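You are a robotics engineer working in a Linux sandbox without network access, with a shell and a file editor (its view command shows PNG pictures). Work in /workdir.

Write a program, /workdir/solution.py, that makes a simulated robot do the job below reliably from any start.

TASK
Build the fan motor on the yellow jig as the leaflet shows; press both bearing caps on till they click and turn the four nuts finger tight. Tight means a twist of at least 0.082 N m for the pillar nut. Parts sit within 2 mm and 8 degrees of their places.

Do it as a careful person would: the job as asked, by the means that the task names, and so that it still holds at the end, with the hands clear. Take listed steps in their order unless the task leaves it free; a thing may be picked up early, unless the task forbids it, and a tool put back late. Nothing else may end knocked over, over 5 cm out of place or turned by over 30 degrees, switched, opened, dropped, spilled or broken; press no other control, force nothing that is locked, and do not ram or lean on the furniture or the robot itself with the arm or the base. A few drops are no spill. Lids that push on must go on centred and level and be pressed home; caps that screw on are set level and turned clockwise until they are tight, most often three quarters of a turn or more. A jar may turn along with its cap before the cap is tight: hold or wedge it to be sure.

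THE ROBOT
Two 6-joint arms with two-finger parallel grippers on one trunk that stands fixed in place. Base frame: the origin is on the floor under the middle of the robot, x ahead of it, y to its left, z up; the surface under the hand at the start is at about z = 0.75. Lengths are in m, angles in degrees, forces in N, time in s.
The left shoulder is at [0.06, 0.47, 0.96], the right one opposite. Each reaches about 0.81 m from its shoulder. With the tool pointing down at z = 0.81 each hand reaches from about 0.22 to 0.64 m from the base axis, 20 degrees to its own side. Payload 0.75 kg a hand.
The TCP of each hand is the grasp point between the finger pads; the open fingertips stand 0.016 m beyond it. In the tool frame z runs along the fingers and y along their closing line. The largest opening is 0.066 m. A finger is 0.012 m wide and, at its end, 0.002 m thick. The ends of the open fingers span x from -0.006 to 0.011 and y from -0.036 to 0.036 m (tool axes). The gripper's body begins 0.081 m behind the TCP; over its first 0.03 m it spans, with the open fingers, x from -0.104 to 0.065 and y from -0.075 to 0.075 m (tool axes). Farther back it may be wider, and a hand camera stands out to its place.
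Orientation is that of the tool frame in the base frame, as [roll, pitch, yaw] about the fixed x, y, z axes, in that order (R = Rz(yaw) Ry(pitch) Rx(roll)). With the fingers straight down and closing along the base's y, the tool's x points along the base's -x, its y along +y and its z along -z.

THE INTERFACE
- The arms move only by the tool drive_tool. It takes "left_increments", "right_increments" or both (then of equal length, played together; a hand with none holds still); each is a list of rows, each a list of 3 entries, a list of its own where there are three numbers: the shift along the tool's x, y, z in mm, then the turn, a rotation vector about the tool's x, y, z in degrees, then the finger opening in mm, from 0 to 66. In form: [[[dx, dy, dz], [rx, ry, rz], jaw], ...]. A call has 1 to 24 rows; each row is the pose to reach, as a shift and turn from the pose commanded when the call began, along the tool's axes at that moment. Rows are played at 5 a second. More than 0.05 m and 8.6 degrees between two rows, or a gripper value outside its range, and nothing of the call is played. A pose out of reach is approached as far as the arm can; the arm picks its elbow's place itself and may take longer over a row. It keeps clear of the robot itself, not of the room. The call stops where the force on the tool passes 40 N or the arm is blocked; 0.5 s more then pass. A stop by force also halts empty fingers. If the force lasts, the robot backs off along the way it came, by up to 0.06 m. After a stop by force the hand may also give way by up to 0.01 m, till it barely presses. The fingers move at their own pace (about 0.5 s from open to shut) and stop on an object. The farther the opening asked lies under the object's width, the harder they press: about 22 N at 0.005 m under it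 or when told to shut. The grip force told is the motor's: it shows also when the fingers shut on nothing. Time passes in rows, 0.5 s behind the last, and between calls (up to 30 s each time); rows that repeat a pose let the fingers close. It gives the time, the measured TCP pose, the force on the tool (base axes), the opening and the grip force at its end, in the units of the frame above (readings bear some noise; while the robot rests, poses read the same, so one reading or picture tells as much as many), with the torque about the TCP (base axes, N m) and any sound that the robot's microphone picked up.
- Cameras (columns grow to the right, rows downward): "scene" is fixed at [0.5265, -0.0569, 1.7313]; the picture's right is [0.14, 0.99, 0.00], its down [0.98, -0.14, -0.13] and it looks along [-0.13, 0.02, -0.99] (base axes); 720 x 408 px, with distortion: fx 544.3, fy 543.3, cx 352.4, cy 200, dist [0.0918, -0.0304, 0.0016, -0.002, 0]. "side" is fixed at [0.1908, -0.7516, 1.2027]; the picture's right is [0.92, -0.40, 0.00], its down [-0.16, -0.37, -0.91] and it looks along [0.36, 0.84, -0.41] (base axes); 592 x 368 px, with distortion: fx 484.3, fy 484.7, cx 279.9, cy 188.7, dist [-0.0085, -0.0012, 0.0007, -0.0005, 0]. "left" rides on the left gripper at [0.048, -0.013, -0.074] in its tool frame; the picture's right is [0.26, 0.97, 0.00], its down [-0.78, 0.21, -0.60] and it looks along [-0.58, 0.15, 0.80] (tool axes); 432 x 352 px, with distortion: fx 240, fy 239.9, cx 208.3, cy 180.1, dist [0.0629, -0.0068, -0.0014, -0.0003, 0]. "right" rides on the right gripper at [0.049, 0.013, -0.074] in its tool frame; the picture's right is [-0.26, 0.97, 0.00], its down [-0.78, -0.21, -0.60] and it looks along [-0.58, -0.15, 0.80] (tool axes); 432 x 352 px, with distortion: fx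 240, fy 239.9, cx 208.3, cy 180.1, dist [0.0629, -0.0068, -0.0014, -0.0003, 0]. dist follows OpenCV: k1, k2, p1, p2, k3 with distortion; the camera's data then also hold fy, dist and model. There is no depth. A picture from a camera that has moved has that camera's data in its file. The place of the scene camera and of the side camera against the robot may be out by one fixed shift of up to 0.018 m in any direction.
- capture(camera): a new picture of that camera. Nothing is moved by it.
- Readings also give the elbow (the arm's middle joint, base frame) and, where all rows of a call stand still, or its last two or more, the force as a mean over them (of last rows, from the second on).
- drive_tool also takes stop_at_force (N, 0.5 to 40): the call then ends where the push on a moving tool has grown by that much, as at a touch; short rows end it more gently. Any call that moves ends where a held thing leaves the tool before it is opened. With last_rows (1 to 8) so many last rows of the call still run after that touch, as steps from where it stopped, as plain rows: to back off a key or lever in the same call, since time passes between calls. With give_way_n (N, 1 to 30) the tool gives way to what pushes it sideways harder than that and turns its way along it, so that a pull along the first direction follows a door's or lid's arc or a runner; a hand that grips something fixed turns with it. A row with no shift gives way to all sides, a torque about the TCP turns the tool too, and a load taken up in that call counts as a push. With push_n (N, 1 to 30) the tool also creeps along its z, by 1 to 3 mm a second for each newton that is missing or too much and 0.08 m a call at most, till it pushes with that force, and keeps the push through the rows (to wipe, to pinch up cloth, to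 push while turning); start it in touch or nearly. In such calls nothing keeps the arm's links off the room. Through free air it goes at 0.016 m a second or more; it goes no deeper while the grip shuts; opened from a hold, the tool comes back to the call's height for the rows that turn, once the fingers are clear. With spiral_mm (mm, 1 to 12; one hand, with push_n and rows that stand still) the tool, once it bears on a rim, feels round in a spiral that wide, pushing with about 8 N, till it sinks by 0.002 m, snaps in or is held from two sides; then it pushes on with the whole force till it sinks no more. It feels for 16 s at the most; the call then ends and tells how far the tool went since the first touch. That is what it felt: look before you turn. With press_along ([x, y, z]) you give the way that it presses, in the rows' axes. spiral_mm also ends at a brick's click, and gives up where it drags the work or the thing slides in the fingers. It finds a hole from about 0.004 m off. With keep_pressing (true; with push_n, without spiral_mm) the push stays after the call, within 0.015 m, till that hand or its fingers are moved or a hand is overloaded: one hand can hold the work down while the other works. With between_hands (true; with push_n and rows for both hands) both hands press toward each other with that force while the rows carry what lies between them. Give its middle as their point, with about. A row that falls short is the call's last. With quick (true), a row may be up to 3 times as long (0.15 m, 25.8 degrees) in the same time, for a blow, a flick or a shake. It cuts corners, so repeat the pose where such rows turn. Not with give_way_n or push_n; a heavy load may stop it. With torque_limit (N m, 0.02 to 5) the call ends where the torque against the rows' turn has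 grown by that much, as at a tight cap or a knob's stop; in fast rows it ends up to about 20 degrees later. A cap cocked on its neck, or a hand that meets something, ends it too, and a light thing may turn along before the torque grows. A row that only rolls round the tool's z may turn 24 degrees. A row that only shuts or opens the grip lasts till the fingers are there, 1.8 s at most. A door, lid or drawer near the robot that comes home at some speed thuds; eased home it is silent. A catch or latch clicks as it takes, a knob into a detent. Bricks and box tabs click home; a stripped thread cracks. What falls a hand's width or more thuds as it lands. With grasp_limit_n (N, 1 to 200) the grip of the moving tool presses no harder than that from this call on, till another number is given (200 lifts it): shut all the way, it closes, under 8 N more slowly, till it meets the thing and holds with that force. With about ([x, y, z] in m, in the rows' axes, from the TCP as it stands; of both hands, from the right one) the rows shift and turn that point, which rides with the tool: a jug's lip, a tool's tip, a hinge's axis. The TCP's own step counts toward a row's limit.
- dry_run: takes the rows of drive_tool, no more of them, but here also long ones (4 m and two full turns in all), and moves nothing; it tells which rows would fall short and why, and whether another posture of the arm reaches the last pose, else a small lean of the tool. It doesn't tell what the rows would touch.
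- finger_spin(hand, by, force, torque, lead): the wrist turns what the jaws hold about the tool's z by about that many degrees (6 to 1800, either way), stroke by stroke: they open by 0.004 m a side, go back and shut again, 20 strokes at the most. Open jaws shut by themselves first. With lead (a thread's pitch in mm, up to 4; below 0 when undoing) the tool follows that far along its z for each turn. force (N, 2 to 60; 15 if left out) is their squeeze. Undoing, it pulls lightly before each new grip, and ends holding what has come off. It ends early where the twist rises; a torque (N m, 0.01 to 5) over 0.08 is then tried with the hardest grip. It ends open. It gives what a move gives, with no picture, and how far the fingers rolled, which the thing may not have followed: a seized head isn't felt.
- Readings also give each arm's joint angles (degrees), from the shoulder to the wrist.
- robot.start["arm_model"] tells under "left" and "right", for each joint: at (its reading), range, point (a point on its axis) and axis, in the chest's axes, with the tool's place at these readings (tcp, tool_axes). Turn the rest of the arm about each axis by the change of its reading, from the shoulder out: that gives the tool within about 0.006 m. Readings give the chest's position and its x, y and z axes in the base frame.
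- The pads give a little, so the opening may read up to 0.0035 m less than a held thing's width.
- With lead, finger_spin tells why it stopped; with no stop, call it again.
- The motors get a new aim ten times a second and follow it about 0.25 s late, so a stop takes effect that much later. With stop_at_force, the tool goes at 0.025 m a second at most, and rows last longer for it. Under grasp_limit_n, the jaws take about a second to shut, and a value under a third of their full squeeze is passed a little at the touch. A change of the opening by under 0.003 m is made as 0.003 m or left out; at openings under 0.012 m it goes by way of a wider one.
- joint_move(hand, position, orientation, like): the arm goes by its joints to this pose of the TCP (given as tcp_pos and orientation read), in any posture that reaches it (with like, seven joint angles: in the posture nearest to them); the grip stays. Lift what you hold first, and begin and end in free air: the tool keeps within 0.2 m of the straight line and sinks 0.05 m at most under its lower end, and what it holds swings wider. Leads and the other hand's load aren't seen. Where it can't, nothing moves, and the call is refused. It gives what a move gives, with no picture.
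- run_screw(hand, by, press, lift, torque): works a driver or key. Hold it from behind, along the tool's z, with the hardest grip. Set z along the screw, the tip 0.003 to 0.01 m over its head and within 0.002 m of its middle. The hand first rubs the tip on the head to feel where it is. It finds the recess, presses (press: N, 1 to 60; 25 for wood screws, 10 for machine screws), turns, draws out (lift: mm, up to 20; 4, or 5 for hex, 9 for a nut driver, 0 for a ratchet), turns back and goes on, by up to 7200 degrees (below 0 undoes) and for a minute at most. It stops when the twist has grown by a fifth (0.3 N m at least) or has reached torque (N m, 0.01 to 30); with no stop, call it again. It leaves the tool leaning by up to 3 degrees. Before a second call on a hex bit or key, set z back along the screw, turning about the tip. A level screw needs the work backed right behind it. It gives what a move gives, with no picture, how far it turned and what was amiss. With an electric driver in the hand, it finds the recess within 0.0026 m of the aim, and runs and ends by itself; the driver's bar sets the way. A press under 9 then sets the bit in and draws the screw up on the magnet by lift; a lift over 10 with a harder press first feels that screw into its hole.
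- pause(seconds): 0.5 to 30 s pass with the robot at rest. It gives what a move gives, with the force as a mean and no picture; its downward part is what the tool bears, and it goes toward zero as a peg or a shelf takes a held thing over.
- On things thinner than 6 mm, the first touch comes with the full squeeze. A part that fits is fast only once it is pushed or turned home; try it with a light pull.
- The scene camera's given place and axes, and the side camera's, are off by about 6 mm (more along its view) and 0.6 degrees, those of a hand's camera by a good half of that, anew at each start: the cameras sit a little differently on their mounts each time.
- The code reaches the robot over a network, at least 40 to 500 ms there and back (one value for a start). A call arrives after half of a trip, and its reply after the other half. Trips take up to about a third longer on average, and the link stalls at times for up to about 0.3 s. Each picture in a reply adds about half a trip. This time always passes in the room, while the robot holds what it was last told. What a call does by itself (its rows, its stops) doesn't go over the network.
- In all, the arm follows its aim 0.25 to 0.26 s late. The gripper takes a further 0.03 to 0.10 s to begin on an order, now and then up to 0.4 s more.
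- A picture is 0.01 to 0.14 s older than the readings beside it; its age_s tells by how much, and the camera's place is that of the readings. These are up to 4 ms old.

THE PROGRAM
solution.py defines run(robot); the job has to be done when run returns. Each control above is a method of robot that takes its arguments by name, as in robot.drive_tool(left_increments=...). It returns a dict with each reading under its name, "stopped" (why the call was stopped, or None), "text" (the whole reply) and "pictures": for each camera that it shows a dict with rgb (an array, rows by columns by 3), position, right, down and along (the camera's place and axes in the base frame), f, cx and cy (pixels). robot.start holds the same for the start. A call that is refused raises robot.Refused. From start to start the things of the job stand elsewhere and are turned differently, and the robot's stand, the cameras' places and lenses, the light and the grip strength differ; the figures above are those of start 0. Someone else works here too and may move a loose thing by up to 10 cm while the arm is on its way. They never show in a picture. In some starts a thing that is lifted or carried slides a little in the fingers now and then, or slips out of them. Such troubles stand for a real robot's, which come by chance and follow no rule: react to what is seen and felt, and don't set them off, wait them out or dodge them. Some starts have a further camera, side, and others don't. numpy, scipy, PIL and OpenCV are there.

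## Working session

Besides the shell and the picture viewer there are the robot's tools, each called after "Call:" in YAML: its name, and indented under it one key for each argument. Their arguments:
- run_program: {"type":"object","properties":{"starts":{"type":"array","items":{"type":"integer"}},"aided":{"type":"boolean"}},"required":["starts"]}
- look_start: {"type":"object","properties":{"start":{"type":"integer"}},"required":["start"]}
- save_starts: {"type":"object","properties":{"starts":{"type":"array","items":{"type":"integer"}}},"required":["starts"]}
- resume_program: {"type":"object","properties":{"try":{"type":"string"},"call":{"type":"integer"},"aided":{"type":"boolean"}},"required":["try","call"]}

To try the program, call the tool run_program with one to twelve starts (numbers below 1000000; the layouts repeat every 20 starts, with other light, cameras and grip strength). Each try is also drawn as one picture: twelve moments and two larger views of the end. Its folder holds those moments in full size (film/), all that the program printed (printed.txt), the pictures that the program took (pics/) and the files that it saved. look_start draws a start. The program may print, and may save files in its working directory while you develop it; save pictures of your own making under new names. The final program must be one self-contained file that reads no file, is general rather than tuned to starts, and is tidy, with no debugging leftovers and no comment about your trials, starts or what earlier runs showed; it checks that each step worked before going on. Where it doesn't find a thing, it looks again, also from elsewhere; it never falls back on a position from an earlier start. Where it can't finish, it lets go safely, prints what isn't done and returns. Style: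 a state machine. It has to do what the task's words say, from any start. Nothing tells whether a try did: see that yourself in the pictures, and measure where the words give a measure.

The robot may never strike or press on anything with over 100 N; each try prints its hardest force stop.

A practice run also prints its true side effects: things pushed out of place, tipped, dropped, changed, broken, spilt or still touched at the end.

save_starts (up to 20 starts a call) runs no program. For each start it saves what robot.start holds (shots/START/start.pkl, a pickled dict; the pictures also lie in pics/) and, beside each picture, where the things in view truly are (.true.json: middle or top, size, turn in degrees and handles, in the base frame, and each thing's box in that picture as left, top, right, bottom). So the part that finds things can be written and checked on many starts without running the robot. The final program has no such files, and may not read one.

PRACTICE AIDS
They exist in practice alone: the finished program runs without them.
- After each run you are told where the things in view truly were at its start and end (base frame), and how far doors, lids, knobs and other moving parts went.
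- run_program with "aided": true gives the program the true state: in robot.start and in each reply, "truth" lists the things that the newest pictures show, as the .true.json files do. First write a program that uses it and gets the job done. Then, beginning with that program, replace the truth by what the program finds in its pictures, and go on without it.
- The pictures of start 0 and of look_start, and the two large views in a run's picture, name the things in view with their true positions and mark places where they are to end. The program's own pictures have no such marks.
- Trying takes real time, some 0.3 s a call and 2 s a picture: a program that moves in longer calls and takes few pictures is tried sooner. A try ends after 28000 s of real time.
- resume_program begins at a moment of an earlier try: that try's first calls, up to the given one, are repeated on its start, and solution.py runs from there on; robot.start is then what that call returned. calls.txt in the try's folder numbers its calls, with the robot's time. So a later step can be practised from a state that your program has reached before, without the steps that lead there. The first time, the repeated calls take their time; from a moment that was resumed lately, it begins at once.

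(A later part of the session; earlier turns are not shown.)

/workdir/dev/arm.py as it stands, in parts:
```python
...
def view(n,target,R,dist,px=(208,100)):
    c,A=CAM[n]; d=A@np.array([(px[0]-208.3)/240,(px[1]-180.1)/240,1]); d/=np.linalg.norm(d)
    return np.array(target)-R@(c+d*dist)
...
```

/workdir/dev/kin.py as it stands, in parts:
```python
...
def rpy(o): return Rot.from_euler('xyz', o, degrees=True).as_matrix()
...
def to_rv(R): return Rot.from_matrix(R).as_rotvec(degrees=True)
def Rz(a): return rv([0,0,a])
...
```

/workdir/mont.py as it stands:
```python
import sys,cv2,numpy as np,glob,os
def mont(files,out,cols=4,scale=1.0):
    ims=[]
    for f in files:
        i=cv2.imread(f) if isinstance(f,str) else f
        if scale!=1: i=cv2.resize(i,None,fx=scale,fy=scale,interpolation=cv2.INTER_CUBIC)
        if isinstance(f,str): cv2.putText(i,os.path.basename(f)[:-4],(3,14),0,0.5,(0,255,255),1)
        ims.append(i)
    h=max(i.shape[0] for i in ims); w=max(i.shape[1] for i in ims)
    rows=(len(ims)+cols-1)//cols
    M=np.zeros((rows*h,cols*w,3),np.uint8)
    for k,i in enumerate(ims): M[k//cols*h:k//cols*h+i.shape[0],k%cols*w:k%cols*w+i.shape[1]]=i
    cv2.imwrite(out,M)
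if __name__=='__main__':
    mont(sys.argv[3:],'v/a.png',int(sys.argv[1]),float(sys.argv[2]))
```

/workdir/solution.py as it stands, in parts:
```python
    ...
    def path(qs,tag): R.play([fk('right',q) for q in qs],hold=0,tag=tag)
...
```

View /workdir/v/b.png

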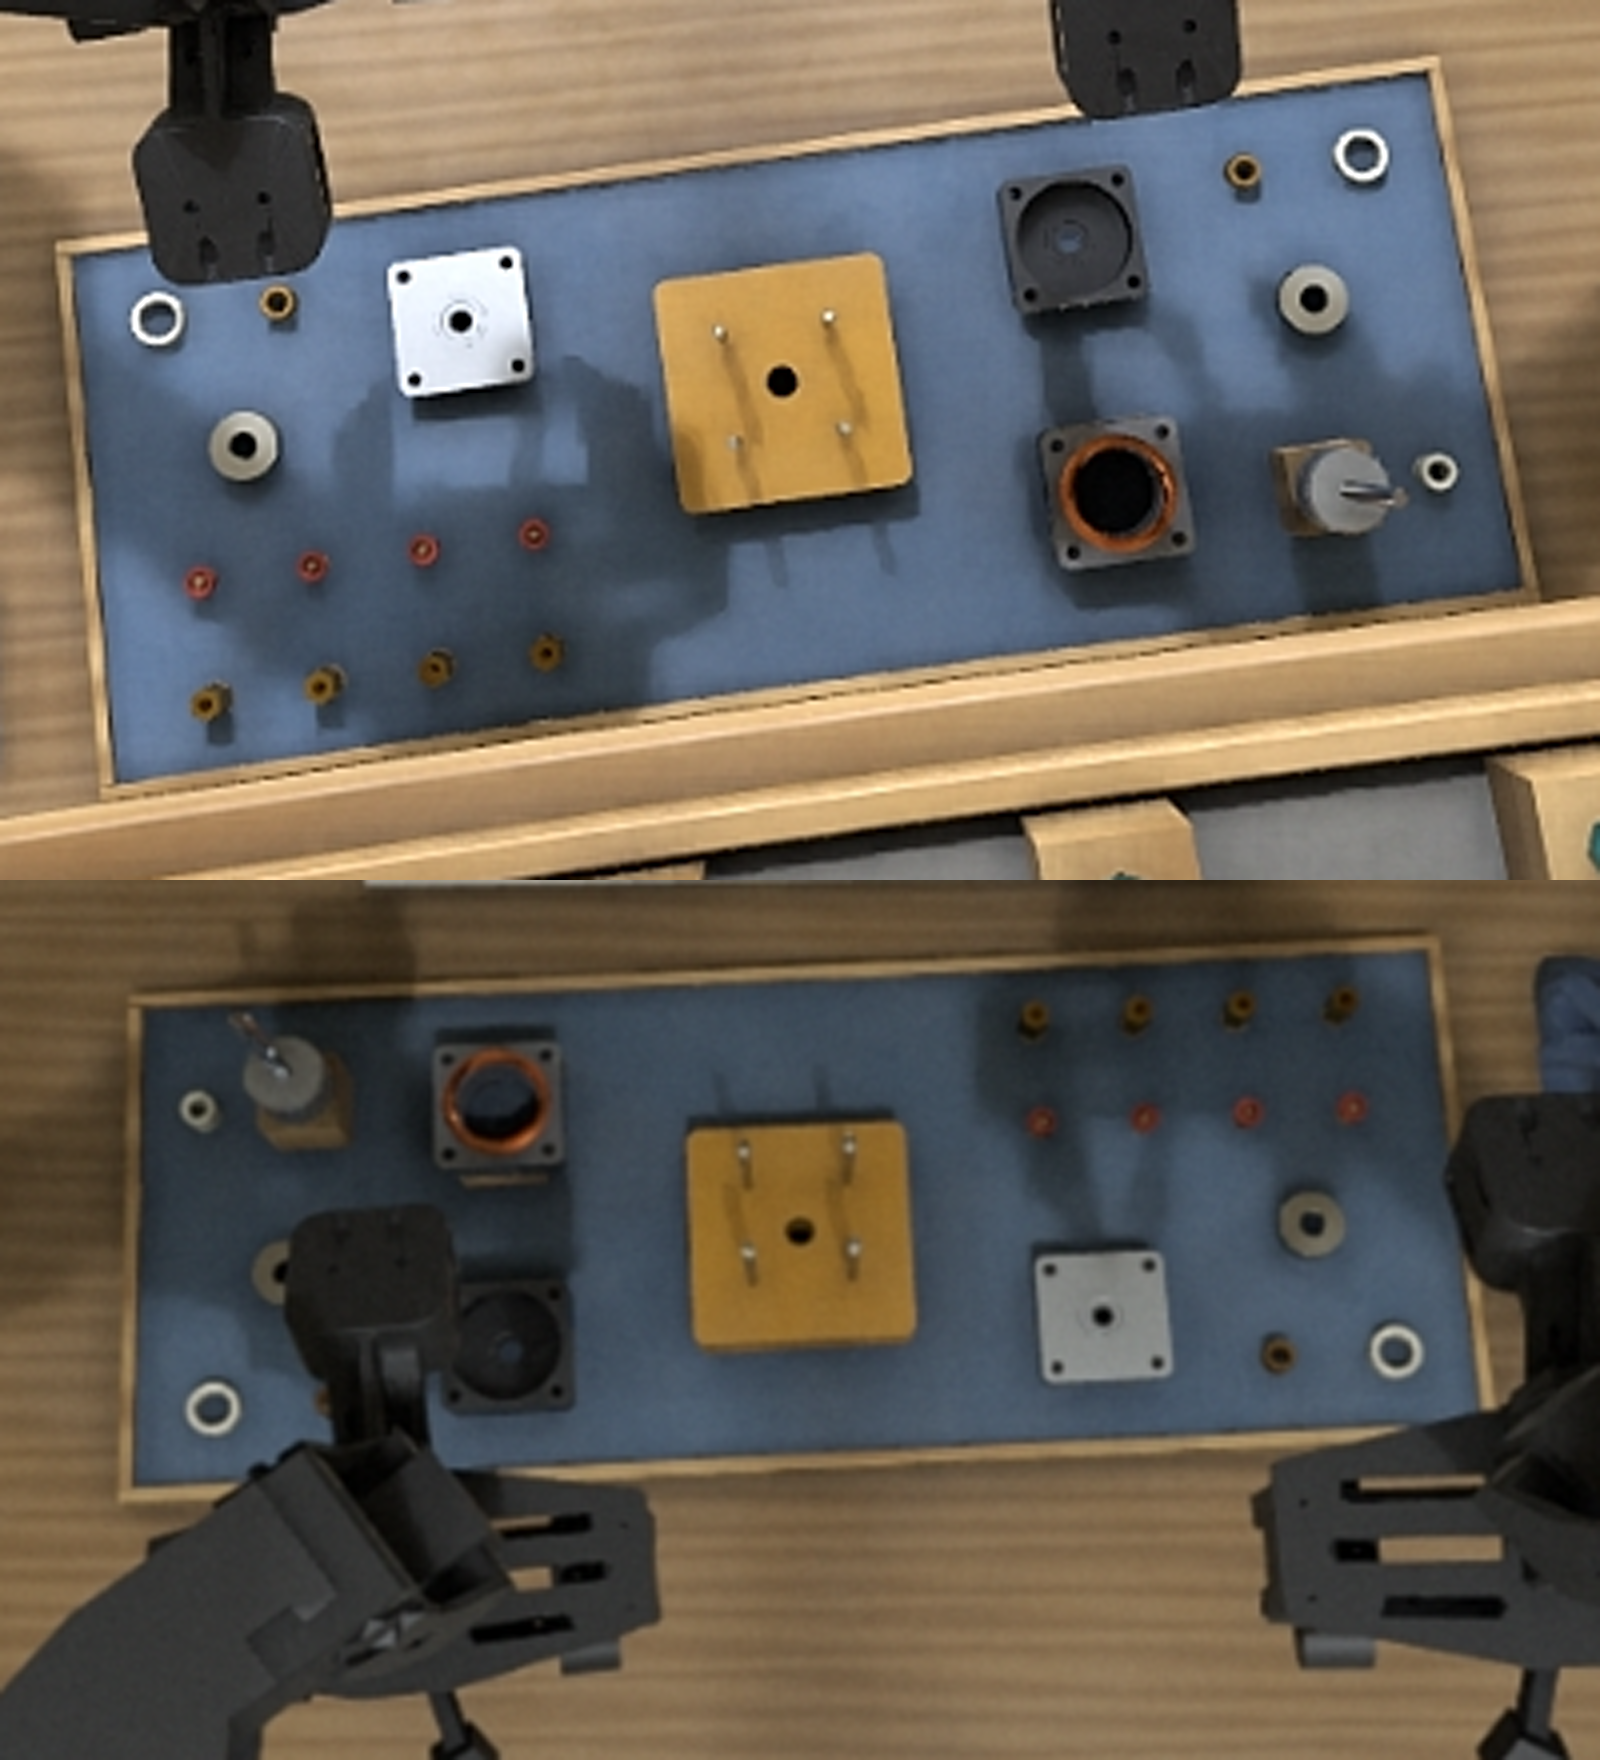

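View /workdir/v/a.png

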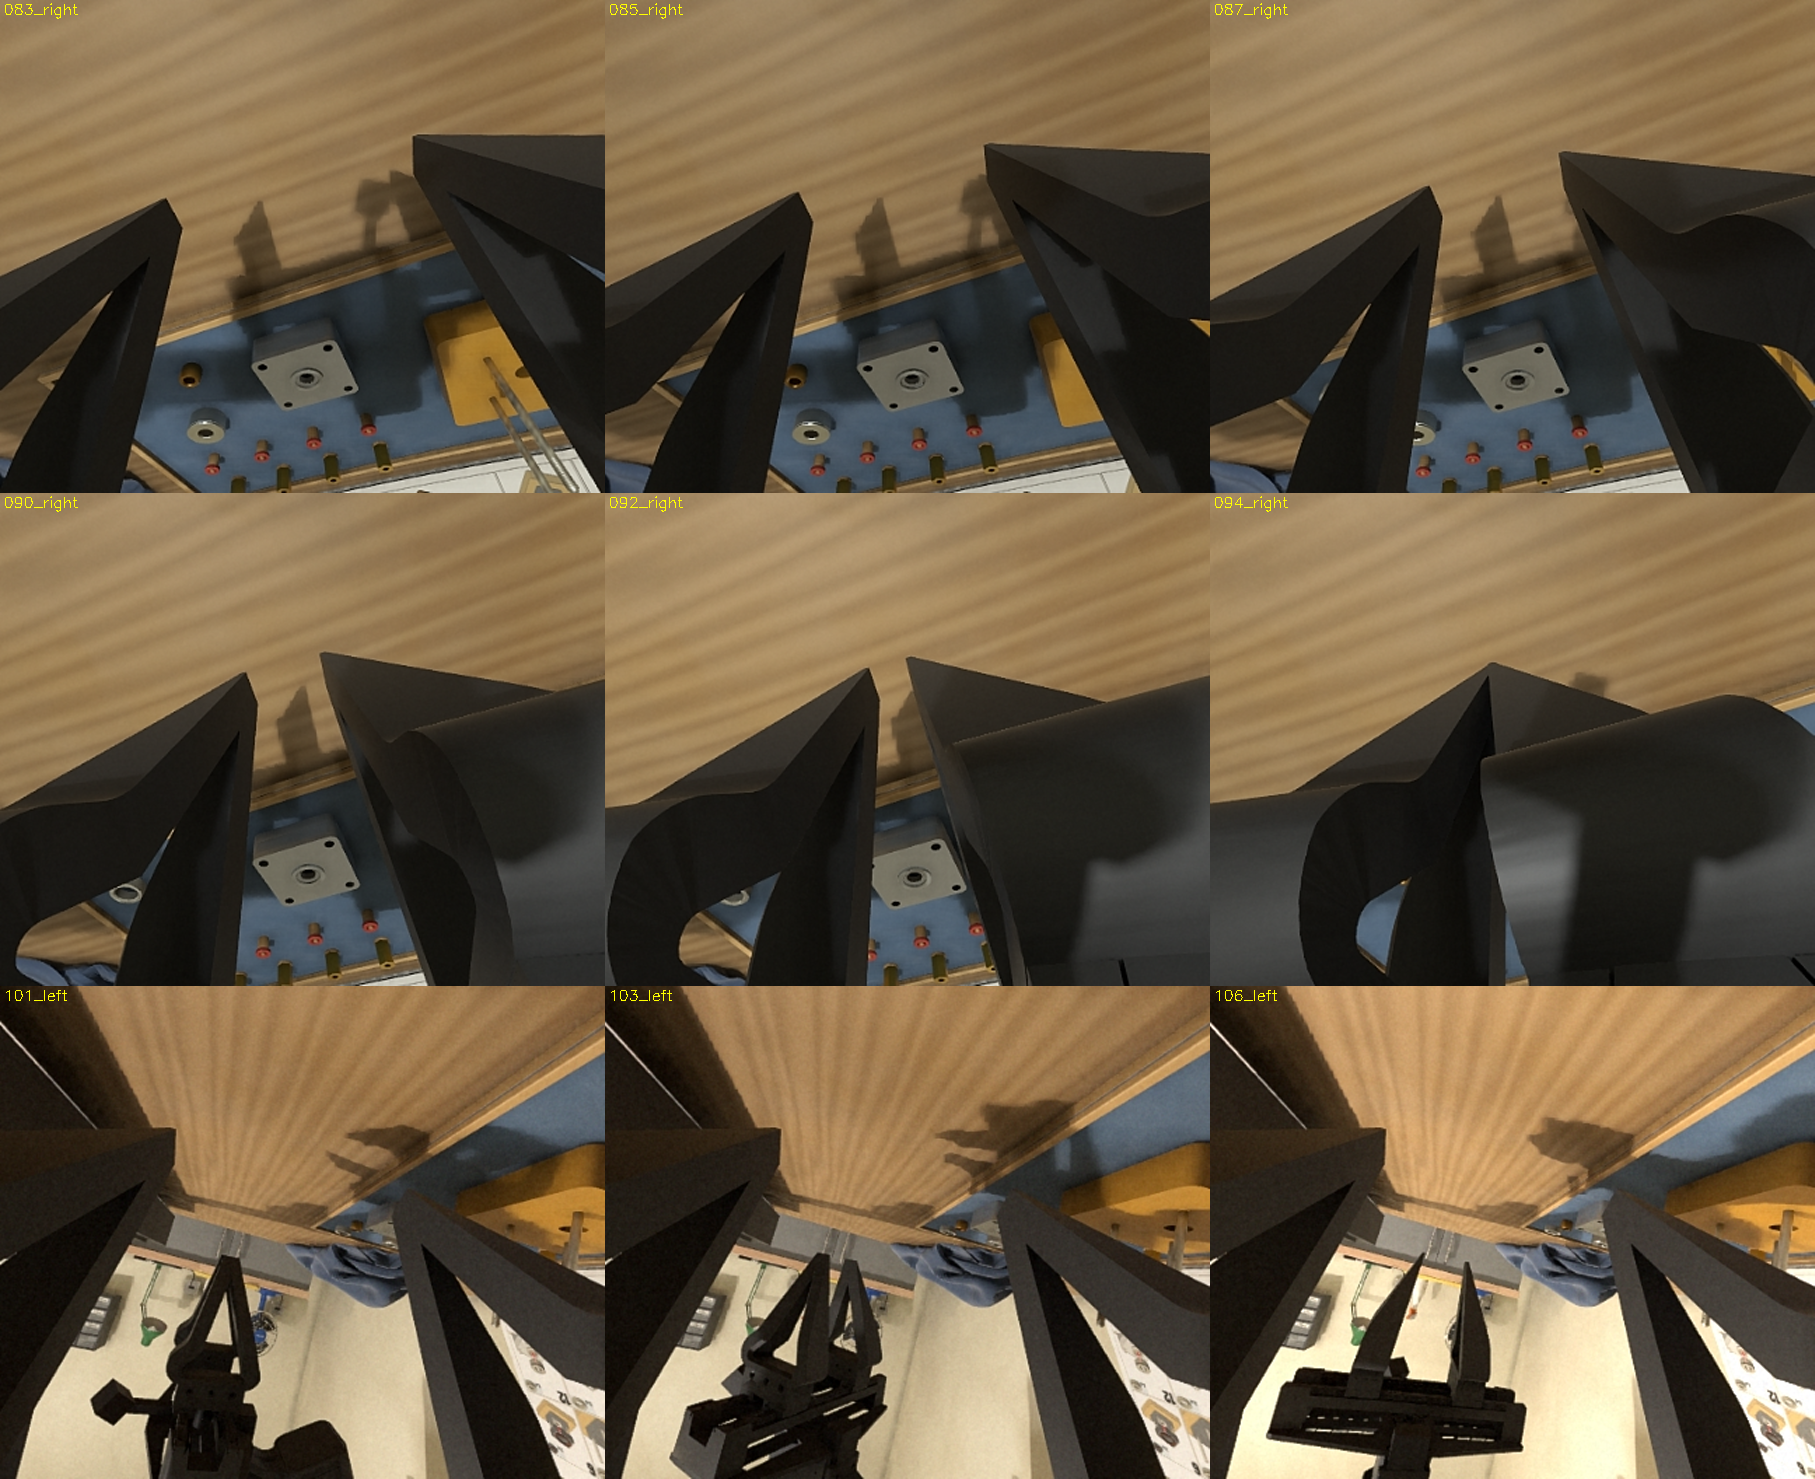

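```bash
cd /workdir/dev; cat > tri.py <<'EOF'
import numpy as np, pickle, cv2
from kin import *
np.set_printoptions(precision=1,suppress=True,linewidth=200)
def ray(pic,uv):
    K=np.array([[pic['f'],0,pic['cx']],[0,pic['fy'],pic['cy']],[0,0,1]])
    x=cv2.undistortPoints(np.array([[uv]],float),K,np.array(pic['dist']))[0,0]
    d=np.c_[pic['right'],pic['down'],pic['along']]@[x[0],x[1],1]
    return np.array(pic['position'])*1000,d/np.linalg.norm(d)
def tri(rays):
    A=sum(np.eye(3)-np.outer(d,d) for o,d in rays); b=sum((np.eye(3)-np.outer(d,d))@o for o,d in rays)
    X=np.linalg.solve(A,b); return X,[np.linalg.norm(np.cross(X-o,d)) for o,d in rays]
if __name__=='__main__':
    L=[e for e in pickle.load(open('/workdir/runs/004_start8/log.pkl','rb')) if e['kind']=='pic' and e['tag']=='finger']
    def tr(k,uv,side):
        e=L[k]; o,d=ray(e['pic'],((uv[0]%605)/1.4,(uv[1]%493)/1.4)); R=rpy(e['o']['right_orientation']); p=np.array(e['o']['right_tcp_pos'])*1000
        o=R.T@(o-p); d=R.T@d
        o[1]-=side*e['o']['right_finger_gap']*500
        return o*[1,side,1],d*[1,side,1]
    print('tipA+',tri([tr(0,(414,135),1),tr(1,(985,144),1),tr(2,(1559,153),1),tr(3,(320,654),1),tr(4,(906,658),1)]))
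    print('tipA-',tri([tr(0,(166,199),-1),tr(1,(799,193),-1),tr(2,(1429,186),-1),tr(3,(246,673),-1),tr(4,(869,668),-1)]))
    print('tipB+',tri([tr(0,(414,175),1),tr(1,(987,180),1),tr(2,(1563,187),1)]))
    print('tipB-',tri([tr(0,(182,229),-1),tr(1,(813,222),-1),tr(2,(1442,216),-1),tr(3,(257,704),-1),tr(4,(879,698),-1)]))
    print('knee+',tri([tr(1,(1160,216),1),tr(2,(1678,233),1),tr(3,(388,742),1)]))
    print('hole',tri([tr(0,(149,258),-1),tr(1,(784,251),-1),tr(2,(1419,245),-1),tr(3,(239,731),-1)]))
    d=pickle.load(open('/workdir/shots/0/start.pkl','rb'))['pictures']['scene']
    def on(uv,z):
        o,r=ray(d,(uv[0]/4+160-.375,uv[1]/4+170-.375)); return o+r*(z-o[2])/r[2]
    for n,uv,z in (('felt',(158,319),766),('felt',(1361,155),766),('wash',(534,534),771),('in',(74,255),762),('in',(1428,72),762),('in',(1523,588),762),('in',(116,785),762),('out',(55,242),762),('out',(1438,57),762),('hole',(782,382),780),('jig',(652,280),780),('jig',(880,250),780),('jig',(916,483),780),('jig',(681,517),780),('rod',(720,332),860),('rod',(828,317),860),('rod',(846,428),860),('rod',(736,441),860),('h',(403,276),778),('h',(506,263),778)):
        print(n,on(uv,z))
EOF
python3 tri.py
```

```text
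tipA+ (array([16. ,  2.1,  8. ]), [np.float64(0.29911808351468056), np.float64(0.13970751251937255), np.float64(0.1727654451766721), np.float64(0.05461104317134772), np.float64(0.1280594080036056)])
tipA- (array([14.8, -1.9, 10.2]), [np.float64(0.200823175220324), np.float64(0.41662003280467647), np.float64(0.05567990416594186), np.float64(0.18047337833956062), np.float64(0.01416327080112255)])
tipB+ (array([6.5, 1.6, 7.6]), [np.float64(0.2685474701051961), np.float64(0.11427254181820151), np.float64(0.22532088872237072)])
tipB- (array([ 5.2, -1.8, 10.2]), [np.float64(0.2784837653823678), np.float64(0.3370139172564645), np.float64(0.05773023590885038), np.float64(0.18055555099576867), np.float64(0.35669056903202967)])
knee+ (array([ 26.9,   7.7, -46.4]), [np.float64(0.26269600572849616), np.float64(0.030420447425362908), np.float64(0.2546879335983747)])
hole (array([ 8.7, -0.1, -8.2]), [np.float64(0.0467003205159904), np.float64(0.16550479420973938), np.float64(0.1317122003233534), np.float64(0.2508359537540516)])
felt [ 445.7 -316.7  766. ]
felt [447.2 218.7 766. ]
wash [ 561.1 -165.   771. ]
in [ 412.1 -351.1  762. ]
in [414.  255.8 762. ]
in [641.6 254.5 762. ]
in [ 639.1 -352.9  762. ]
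out [ 405.2 -358.7  762. ]
out [407.9 261.4 762. ]
hole [511.8 -50.1 780. ]
jig [ 460.2 -100.1  780. ]
jig [461.    0.3 780. ]
jig [562.3   1.  780. ]
jig [ 562.6 -100.9  780. ]
rod [490.  -72.4 860. ]
rod [490.1 -28.9 860. ]
rod [534.4 -28.1 860. ]
rod [533.4 -71.8 860. ]
h [ 443.1 -207.3  778. ]
h [ 443.8 -162.3  778. ]
```

```bash
cd /workdir/dev; cat > vis.py <<'EOF'
import cv2
import numpy as np
from scipy.spatial import ConvexHull
from kin import *

UP = np.array([0., 0., 1.])


def unit(v):
    return v / np.maximum(np.linalg.norm(v, axis=-1, keepdims=True), 1e-12)


class Frame:
    """A rigid frame (mm). It may ride on a parent; with a prior, a fit may move it."""

    def __init__(self, R=None, p=(0, 0, 0), parent=None):
        self.R = np.eye(3) if R is None else np.array(R, float)
        self.p = np.array(p, float)
        self.parent = parent
        self.prior = None
        self.cov = None

    def world(self):
        if self.parent is None:
            return self.R, self.p
        R, p = self.parent.world()
        return R @ self.R, R @ self.p + p

    def chain(self):
        return [self] + (self.parent.chain() if self.parent else [])

    def loosen(self, shift, turn, lever=(0, 0, 0)):
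        """Let a fit move the frame: spreads in mm and degrees, along the parent's axes, about a point."""
        sigma = np.r_[np.broadcast_to(shift, 3), np.radians(np.broadcast_to(turn, 3))]
        A = np.eye(6)
        A[:3, 3:] = np.cross(lever, np.eye(3)).T
        return self.believe(A @ np.diag(np.maximum(sigma, 1e-5) ** 2) @ A.T)

    def believe(self, cov):
        self.prior = (self.R.copy(), self.p.copy(), np.linalg.inv(cov))
        return self

    def fix(self):
        self.prior = None
        return self

    def nudge(self, d):
        self.p = self.p + d[:3]
        self.R = Rot.from_rotvec(d[3:]).as_matrix() @ self.R

    def offset(self):
        R, p, _ = self.prior
        return np.r_[self.p - p, Rot.from_matrix(self.R @ R.T).as_rotvec()]

    def move_to(self, parent):
        R, p = self.world()
        A, b = parent.world() if parent else (np.eye(3), np.zeros(3))
        self.R, self.p, self.parent = A.T @ R, A.T @ (p - b), parent
        return self


class Shape:
    """What a camera can see of a solid: its rims, the outlines of its round walls, and what it hides."""

    def __init__(self, step=1.5):
        self.step = step
        self.points, self.tangents = np.zeros((0, 3)), np.zeros((0, 3))
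        self.walls, self.slabs = np.zeros((0, 5)), np.zeros((0, 7))
        self.hulls = []

    def _count(self, length):
        return max(2, int(round(length / self.step)))

    def line(self, a, b, n=None):
        a, b = np.array(a, float), np.array(b, float)
        n = n or self._count(np.linalg.norm(b - a))
        t = (np.arange(n)[:, None] + .5) / n
        self.points = np.r_[self.points, a + t * (b - a)]
        self.tangents = np.r_[self.tangents, np.tile((b - a) / n, (n, 1))]
        return self

    def ring(self, r, z, at=(0, 0), arc=(0, 360)):
        span = np.radians(arc[1] - arc[0])
        n = self._count(r * span)
        a = np.radians(arc[0]) + span * (np.arange(n) + .5) / n
        c, s = np.cos(a), np.sin(a)
        self.points = np.r_[self.points, np.c_[at[0] + r * c, at[1] + r * s, z + 0 * a]]
        self.tangents = np.r_[self.tangents, np.c_[-s, c, 0 * a] * r * span / n]
        return self

    def square(self, half, corner, z):
        k = half - corner
        for turn in (0, 90, 180, 270):
            A = Rz(turn)
            self.line(A @ [half, -k, z], A @ [half, k, z])
            if corner > 1:
                self.ring(corner, z, (A @ [k, k, 0])[:2], (turn, turn + 90))
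        return self

    def wall(self, r, z0, z1, at=(0, 0)):
        n = self._count(z1 - z0)
        z = z0 + (z1 - z0) * (np.arange(n) + .5) / n
        self.walls = np.r_[self.walls, [[at[0], at[1], h, r, (z1 - z0) / n] for h in z]]
        return self

    def slab(self, half, z0, z1, corner=None, hole=0., at=(0, 0)):
        self.slabs = np.r_[self.slabs, [[at[0], at[1], half, half if corner is None else corner, hole, z0, z1]]]
        return self

    def tube(self, r, z0, z1, hole=0., at=(0, 0)):
        self.ring(r, z0, at).ring(r, z1, at).wall(r, z0, z1, at).slab(r, z0, z1, hole=hole, at=at)
        return self.ring(hole, z1, at) if hole else self

    def block(self, half, corner, z0, z1, hole=0., foot=True):
        self.square(half, corner, z1).slab(half, z0, z1, corner, hole)
        if foot:
            self.square(half, corner, z0)
        for at in corners(half - corner):
            self.wall(corner, z0, z1, at)
        return self

    def hull(self, points):
        self.hulls.append(np.unique(ConvexHull(points).equations.round(6), axis=0))
        return self

    def edges(self, eye):
        """Edge points and tangents, with the walls' outlines as seen from the eye."""
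        w = self.walls
        if not len(w):
            return self.points, self.tangents
        d = eye[:2] - w[:, :2]
        a = np.arctan2(d[:, 1], d[:, 0])
        b = np.arccos(np.minimum(w[:, 3] / np.maximum(np.hypot(*d.T), 1e-6), 1))
        a, w = np.r_[a + b, a - b], np.r_[w, w]
        P = w[:, :3] + w[:, 3:4] * np.c_[np.cos(a), np.sin(a), 0 * a]
        return np.r_[self.points, P], np.r_[self.tangents, w[:, 4:5] * UP]

    def hides(self, P, eye):
        """Which of these points the solid hides from the eye."""
        D = eye - P
        D[np.abs(D) < 1e-6] = 1e-6
        hidden = np.zeros(len(P), bool)
        if len(self.slabs):
            s = self.slabs[:, None, :]
            ta, tb = (s[..., 5] + .15 - P[:, 2]) / D[:, 2], (s[..., 6] - .15 - P[:, 2]) / D[:, 2]
            ox, oy = P[:, 0] - s[..., 0], P[:, 1] - s[..., 1]
            dd = D[:, 0] ** 2 + D[:, 1] ** 2
            mid = -(ox * D[:, 0] + oy * D[:, 1]) / dd
            outer = (s[..., 2] - s[..., 3]) * 1.4143 + s[..., 3]
            chord = np.sqrt(np.maximum(mid ** 2 + (outer ** 2 - ox ** 2 - oy ** 2) / dd, 0))
            t0 = np.maximum(np.maximum(np.minimum(ta, tb), mid - chord), 0)
            t1 = np.minimum(np.minimum(np.maximum(ta, tb), mid + chord), 1)
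            k, i = np.nonzero(t1 > t0)
            t = t0[k, i, None] + (t1 - t0)[k, i, None] * np.linspace(0, 1, 11)
            x, y = ox[k, i, None] + t * D[i, :1], oy[k, i, None] + t * D[i, 1:2]
            half, corner, hole = self.slabs[k, 2:5].T[..., None]
            qx, qy = np.abs(x) - half + corner, np.abs(y) - half + corner
            depth = corner - np.hypot(np.maximum(qx, 0), np.maximum(qy, 0)) - np.minimum(np.maximum(qx, qy), 0)
            hidden[i[((depth > .12) & ((np.hypot(x, y) > hole + .12) | (hole == 0))).any(1)]] = True
        for planes in self.hulls:
            out, rate = P @ planes[:, :3].T + planes[:, 3], D @ planes[:, :3].T
            t = -out / np.where(np.abs(rate) < 1e-9, 1e-9, rate)
            hidden |= np.where(rate < 0, t, 0).max(1, initial=0) < np.where(rate >= 0, t, 1).min(1, initial=1)
        return hidden


def corners(k):
    return [(k, k), (-k, k), (-k, -k), (k, -k)]


class Body(Frame):
    def __init__(self, shape, R=None, p=(0, 0, 0), parent=None, name=''):
        super().__init__(R, p, parent)
        self.shape, self.name = shape, name


class View:
    """A picture, its lens and the frame of its camera."""

    def __init__(self, pic, frame, screens=()):
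        self.rgb = pic['rgb']
        self.frame, self.screens = frame, list(screens)
        self.focal = np.array([pic['f'], pic.get('fy', pic['f'])])
        self.centre = np.array([pic['cx'], pic['cy']])
        self.dist = np.array(pic.get('dist', np.zeros(5)), float)
        self.size = np.array(self.rgb.shape[1::-1])
        img = cv2.GaussianBlur(self.rgb.astype(np.float32), (0, 0), .6)
        self.img = img
        level = cv2.GaussianBlur(img.mean(2), (0, 0), 2.)[..., None] + 25
        slopes = []
        for dx, dy in ((1, 0), (0, 1)):
            g = cv2.Scharr(img, cv2.CV_32F, dx, dy) / 32
            shade = (g * img).sum(2, keepdims=True) / ((img * img).sum(2, keepdims=True) + 1) * img
            slopes.append((shade + 2.5 * (g - shade)) / level)
        self.gx, self.gy = slopes

    def local(self, X):
        R, p = self.frame.world()
        return (X - p) @ R

    def pixels(self, C):
        xy = C[..., :2] / np.maximum(C[..., 2:], 1e-3)
        xy = np.clip(xy, -2, 2)
        x, y = xy[..., 0], xy[..., 1]
        k1, k2, p1, p2, k3 = self.dist
        r2 = x * x + y * y
        rr = np.minimum(r2, 1.6)
        k = 1 + rr * (k1 + rr * (k2 + rr * k3))
        return np.stack([x * k + 2 * p1 * x * y + p2 * (r2 + 2 * x * x),
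                         y * k + p1 * (r2 + 2 * y * y) + 2 * p2 * x * y], -1) * self.focal + self.centre

    def project(self, X):
        return self.pixels(self.local(np.asarray(X, float)))

    def inside(self, uv, margin=2):
        return ((uv > margin) & (uv < self.size - 1 - margin)).all(-1)

    def rays(self, uv):
        K = np.array([[self.focal[0], 0, self.centre[0]], [0, self.focal[1], self.centre[1]], [0, 0, 1]])
        xy = cv2.undistortPoints(np.asarray(uv, float).reshape(-1, 1, 2), K, self.dist)[:, 0]
        return unit(np.c_[xy, np.ones(len(xy))] @ self.frame.world()[0].T)

    @staticmethod
    def sample(img, uv):
        flat = np.ascontiguousarray(uv, np.float32).reshape(-1, uv.shape[-2] if uv.ndim > 2 else 1, 2)
        out = [cv2.remap(img, flat[k:k + 30000], None, cv2.INTER_LINEAR) for k in range(0, len(flat), 30000)]
        return np.concatenate(out).reshape(uv.shape[:-1] + img.shape[2:])

    def strength(self, uv, n):
        """How clear an edge with normal n is at these pixels."""
        gx, gy = self.sample(self.gx, uv), self.sample(self.gy, uv)
        nx, ny = n[..., :1].astype(np.float32), n[..., 1:].astype(np.float32)
        across, along = gx * nx + gy * ny, gy * nx - gx * ny
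        return np.sqrt((across * across).sum(-1)) - .8 * np.sqrt((along * along).sum(-1))

    def clear(self, X, bodies):
        """Which of these points nothing hides."""
        eye = self.frame.world()[1]
        seen = np.ones(len(X), bool)
        for b in list(bodies) + [s for s in self.screens if s not in bodies]:
            R, p = b.world()
            if seen.any():
                seen[seen] = ~b.shape.hides((X[seen] - p) @ R, (eye - p) @ R)
        return seen


class Edges:
    """The edge points of some bodies that a view shows, and where the picture has them."""

    def __init__(self, view, bodies, others=()):
        self.view, self.bodies = view, bodies
        eye = view.frame.world()[1]
        P, X, T, who = [], [], [], []
        for k, b in enumerate(bodies):
            R, p = b.world()
            a, t = b.shape.edges((eye - p) @ R)
            P.append(a), X.append(a @ R.T + p), T.append(t @ R.T), who.append(np.full(len(a), k))
        P, X, T, who = map(np.concatenate, (P, X, T, who))
        C = view.local(X)
        uv = view.pixels(C)
        keep = (C[:, 2] > 15) & view.inside(uv, 3)
        keep[keep] = view.clear(X[keep], list(bodies) + [b for b in others if b not in bodies])
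        self.index = np.nonzero(keep)[0]
        self.P, self.who, self.uv = P[keep], who[keep], uv[keep]
        t = view.project(X[keep] + T[keep] * .5) - view.project(X[keep] - T[keep] * .5)
        self.share = np.minimum(np.linalg.norm(t, axis=1) / 3, 1.3)
        self.normal = unit(t) @ [[0, 1], [-1, 0]]
        self.target, self.weight = self.uv, np.zeros(len(self.uv))

    def seek(self, span):
        """Look along each normal, up to span pixels, for the edge."""
        if not len(self.uv):
            return self
        s = np.arange(-np.ceil(span) - .5, np.ceil(span) + 1, .5)
        at = self.uv[:, None] + s[:, None] * self.normal[:, None]
        m = self.view.strength(at, self.normal[:, None])
        a, b, c = m[:, :-2], m[:, 1:-1], m[:, 2:]
        clarity = np.maximum(b, 0) ** 2 / (b * b + .05 ** 2)
        score = np.where((b >= a) & (b > c), clarity * np.sqrt(np.abs(b)) * np.exp(-(s[1:-1] / span) ** 2 * 1.5), 0)
        k, i = score.argmax(1), np.arange(len(m))
        fine = .25 * (a[i, k] - c[i, k]) / np.minimum(a[i, k] - 2 * b[i, k] + c[i, k], -1e-9)
        self.target = self.uv + (s[1:-1][k] + np.clip(fine, -.3, .3))[:, None] * self.normal
        self.weight = np.where(score[i, k] > 0, clarity[i, k], 0) * self.share
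        return self

    def points(self):
        X = np.empty_like(self.P)
        for k, b in enumerate(self.bodies):
            R, p = b.world()
            X[self.who == k] = self.P[self.who == k] @ R.T + p
        return X

    def misses(self, X=None):
        return ((self.view.project(self.points() if X is None else X) - self.target) * self.normal).sum(1)

    def rows(self, free):
        """The misses in pixels and their slopes against the free frames."""
        X = self.points()
        C = self.view.local(X)
        n = self.normal * self.view.focal / C[:, 2:]
        g = np.c_[n, -(n * C[:, :2]).sum(1) / C[:, 2]] @ self.view.frame.world()[0].T
        J = np.zeros((len(X), 6 * len(free)))
        for j, f in enumerate(free):
            sign = np.array([f in b.chain() for b in self.bodies], float)[self.who] - (f in self.view.frame.chain())
            i = np.nonzero(sign)[0]
            A = f.parent.world()[0] if f.parent else np.eye(3)
            J[i, 6 * j:6 * j + 6] = sign[i, None] * np.c_[g[i] @ A, np.cross(X[i] - f.world()[1], g[i]) @ A]
        return self.misses(X), J

    def agreement(self, body=None, within=.9):
        """The share of the expected edges that the picture shows, and their length in pixels."""
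        i = np.ones(len(self.who), bool) if body is None else self.who == self.bodies.index(body)
        total = self.share[i].sum()
        return (self.weight * (np.abs(self.misses()) < within))[i].sum() / max(total, 1e-6), 3 * total


def fit(sightings, free, others=(), spans=(5, 3, 2, 1.5)):
    """Move the free frames till the bodies' edges lie on those in the pictures. sightings: (view, bodies)."""
    for span in spans:
        found = [Edges(view, bodies, others).seek(span) for view, bodies in sightings]
        for scale in (span * .6, span * .4, span * .3):
            H, g = np.zeros((6 * len(free),) * 2), np.zeros(6 * len(free))
            for e in found:
                r, J = e.rows(free)
                w = e.weight / (1 + (r / scale) ** 2) ** 2 / max(scale, .8) ** 2
                H += J.T @ (J * w[:, None])
                g += J.T @ (w * r)
            for j, f in enumerate(free):
                k = slice(6 * j, 6 * j + 6)
                H[k, k] += f.prior[2]
                g[k] += f.prior[2] @ f.offset()
            cov = np.linalg.inv(H)
            step = -cov @ g
            for j, f in enumerate(free):
                k = slice(6 * j, 6 * j + 6)
                f.nudge(step[k])
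                f.cov = cov[k, k]
    return found


def slide(view, bodies, others=(), span=20, step=2., rolls=(0,), pivot=None):
    """The shift (pixels) and roll of the bodies' edges that matches the picture best, with its score."""
    e = Edges(view, bodies, others)
    if len(e.uv) < 5:
        return np.zeros(2), 0, 0.
    i = np.arange(0, len(e.uv), len(e.uv) // 300 + 1)
    s = np.arange(-span, span + .01, step)
    shifts = np.stack(np.meshgrid(s, s), -1).reshape(-1, 2)
    pivot = view.centre if pivot is None else pivot
    best = (np.zeros(2), 0, -1.)
    for roll in rolls:
        A = Rz(roll)[:2, :2]
        m = np.maximum(view.strength(((e.uv[i] - pivot) @ A.T + pivot)[:, None] + shifts, (e.normal[i] @ A.T)[:, None]), 0)
        score = e.share[i] @ (m / (m + .08)) / e.share[i].sum()
        if score.max() > best[2]:
            best = (shifts[score.argmax()], roll, score.max())
    return best
EOF
cat > dbg.py <<'EOF'
from vis import *
import pickle,sys,glob
sys.path.insert(0,'/workdir')
from mont import mont
np.set_printoptions(precision=2,suppress=True,linewidth=200)
def draw(view,bodies,others=(),s=3,crop=None,gain=1.0,span=2):
    im=cv2.resize(np.clip(view.rgb[...,::-1]*float(gain),0,255).astype(np.uint8),None,fx=s,fy=s,interpolation=cv2.INTER_CUBIC)
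    if bodies:
      e=Edges(view,bodies,others).seek(span); r=e.misses()
      for uv,w,m in zip(e.uv,e.weight/np.maximum(e.share,1e-6),r):
        c=(0,255,0) if w>.3 and abs(m)<.7 else ((0,255,255) if w>.3 else (255,0,255))
        cv2.circle(im,tuple(np.round((uv+.5)*s-.5).astype(int)),0 if s<3 else 1,c,-1)
    if crop is not None:
        x,y,w,h=[int(v*s) for v in crop]; x=max(0,min(x,im.shape[1]-w)); y=max(0,min(y,im.shape[0]-h)); im=im[y:y+h,x:x+w]
    return im
def camframe(pic):
    R=np.c_[pic['right'],pic['down'],pic['along']]; u,_,v=np.linalg.svd(R)
    return Frame(u@v,np.array(pic['position'])*1000)
def load(r): return pickle.load(open(glob.glob(f'/workdir/runs/{r}*')[0]+'/log.pkl','rb'))
def start(s): return pickle.load(open(f'/workdir/shots/{s}/start.pkl','rb'))
def toolframe(o,n): return Frame(rpy(o[n+'_orientation']),np.array(o[n+'_tcp_pos'])*1000)
EOF
cat > f1.py <<'EOF'
from dbg import *
# nominal mount from the readings
for n in ('left','right'):
    M=[]
    for s in range(20):
        d=start(s); c=camframe(d['pictures'][n]).move_to(toolframe(d,n)); M.append(np.r_[c.p,to_rv(c.R)])
    print(n,np.mean(M,0),np.std(M,0))
for n in ('right',):
    M=[]
    for e in load('004_start8')+load('003'):
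        if e['kind']=='pic' and e['arm']==n:
            c=camframe(e['pic']).move_to(toolframe(e['o'],n)); M.append(np.r_[c.p,to_rv(c.R)])
    print(n,np.mean(M,0),np.std(M,0))
L=[e for e in load('004_start8') if e['kind']=='pic' and e['tag']=='finger']
ims=[cv2.resize(np.clip(e['pic']['rgb'][...,::-1]*2.2,0,255).astype(np.uint8),None,fx=2.2,fy=2.2,interpolation=cv2.INTER_CUBIC) for e in (L[0],L[2],L[3],L[4])]
mont(ims,'/workdir/v/a.png',2)
EOF
python3 f1.py
```

```text
left [ 48.52 -12.85 -72.86 -31.15 -24.    72.46] [0.38 0.34 0.19 0.06 0.04 0.05]
right [ 48.53  12.81 -73.62 -25.68 -33.4  100.82] [0.55 0.51 0.14 0.07 0.04 0.06]
right [ 48.35  13.01 -73.5  -25.67 -33.36 100.75] [0.3  0.54 0.26 0.08 0.05 0.06]
```

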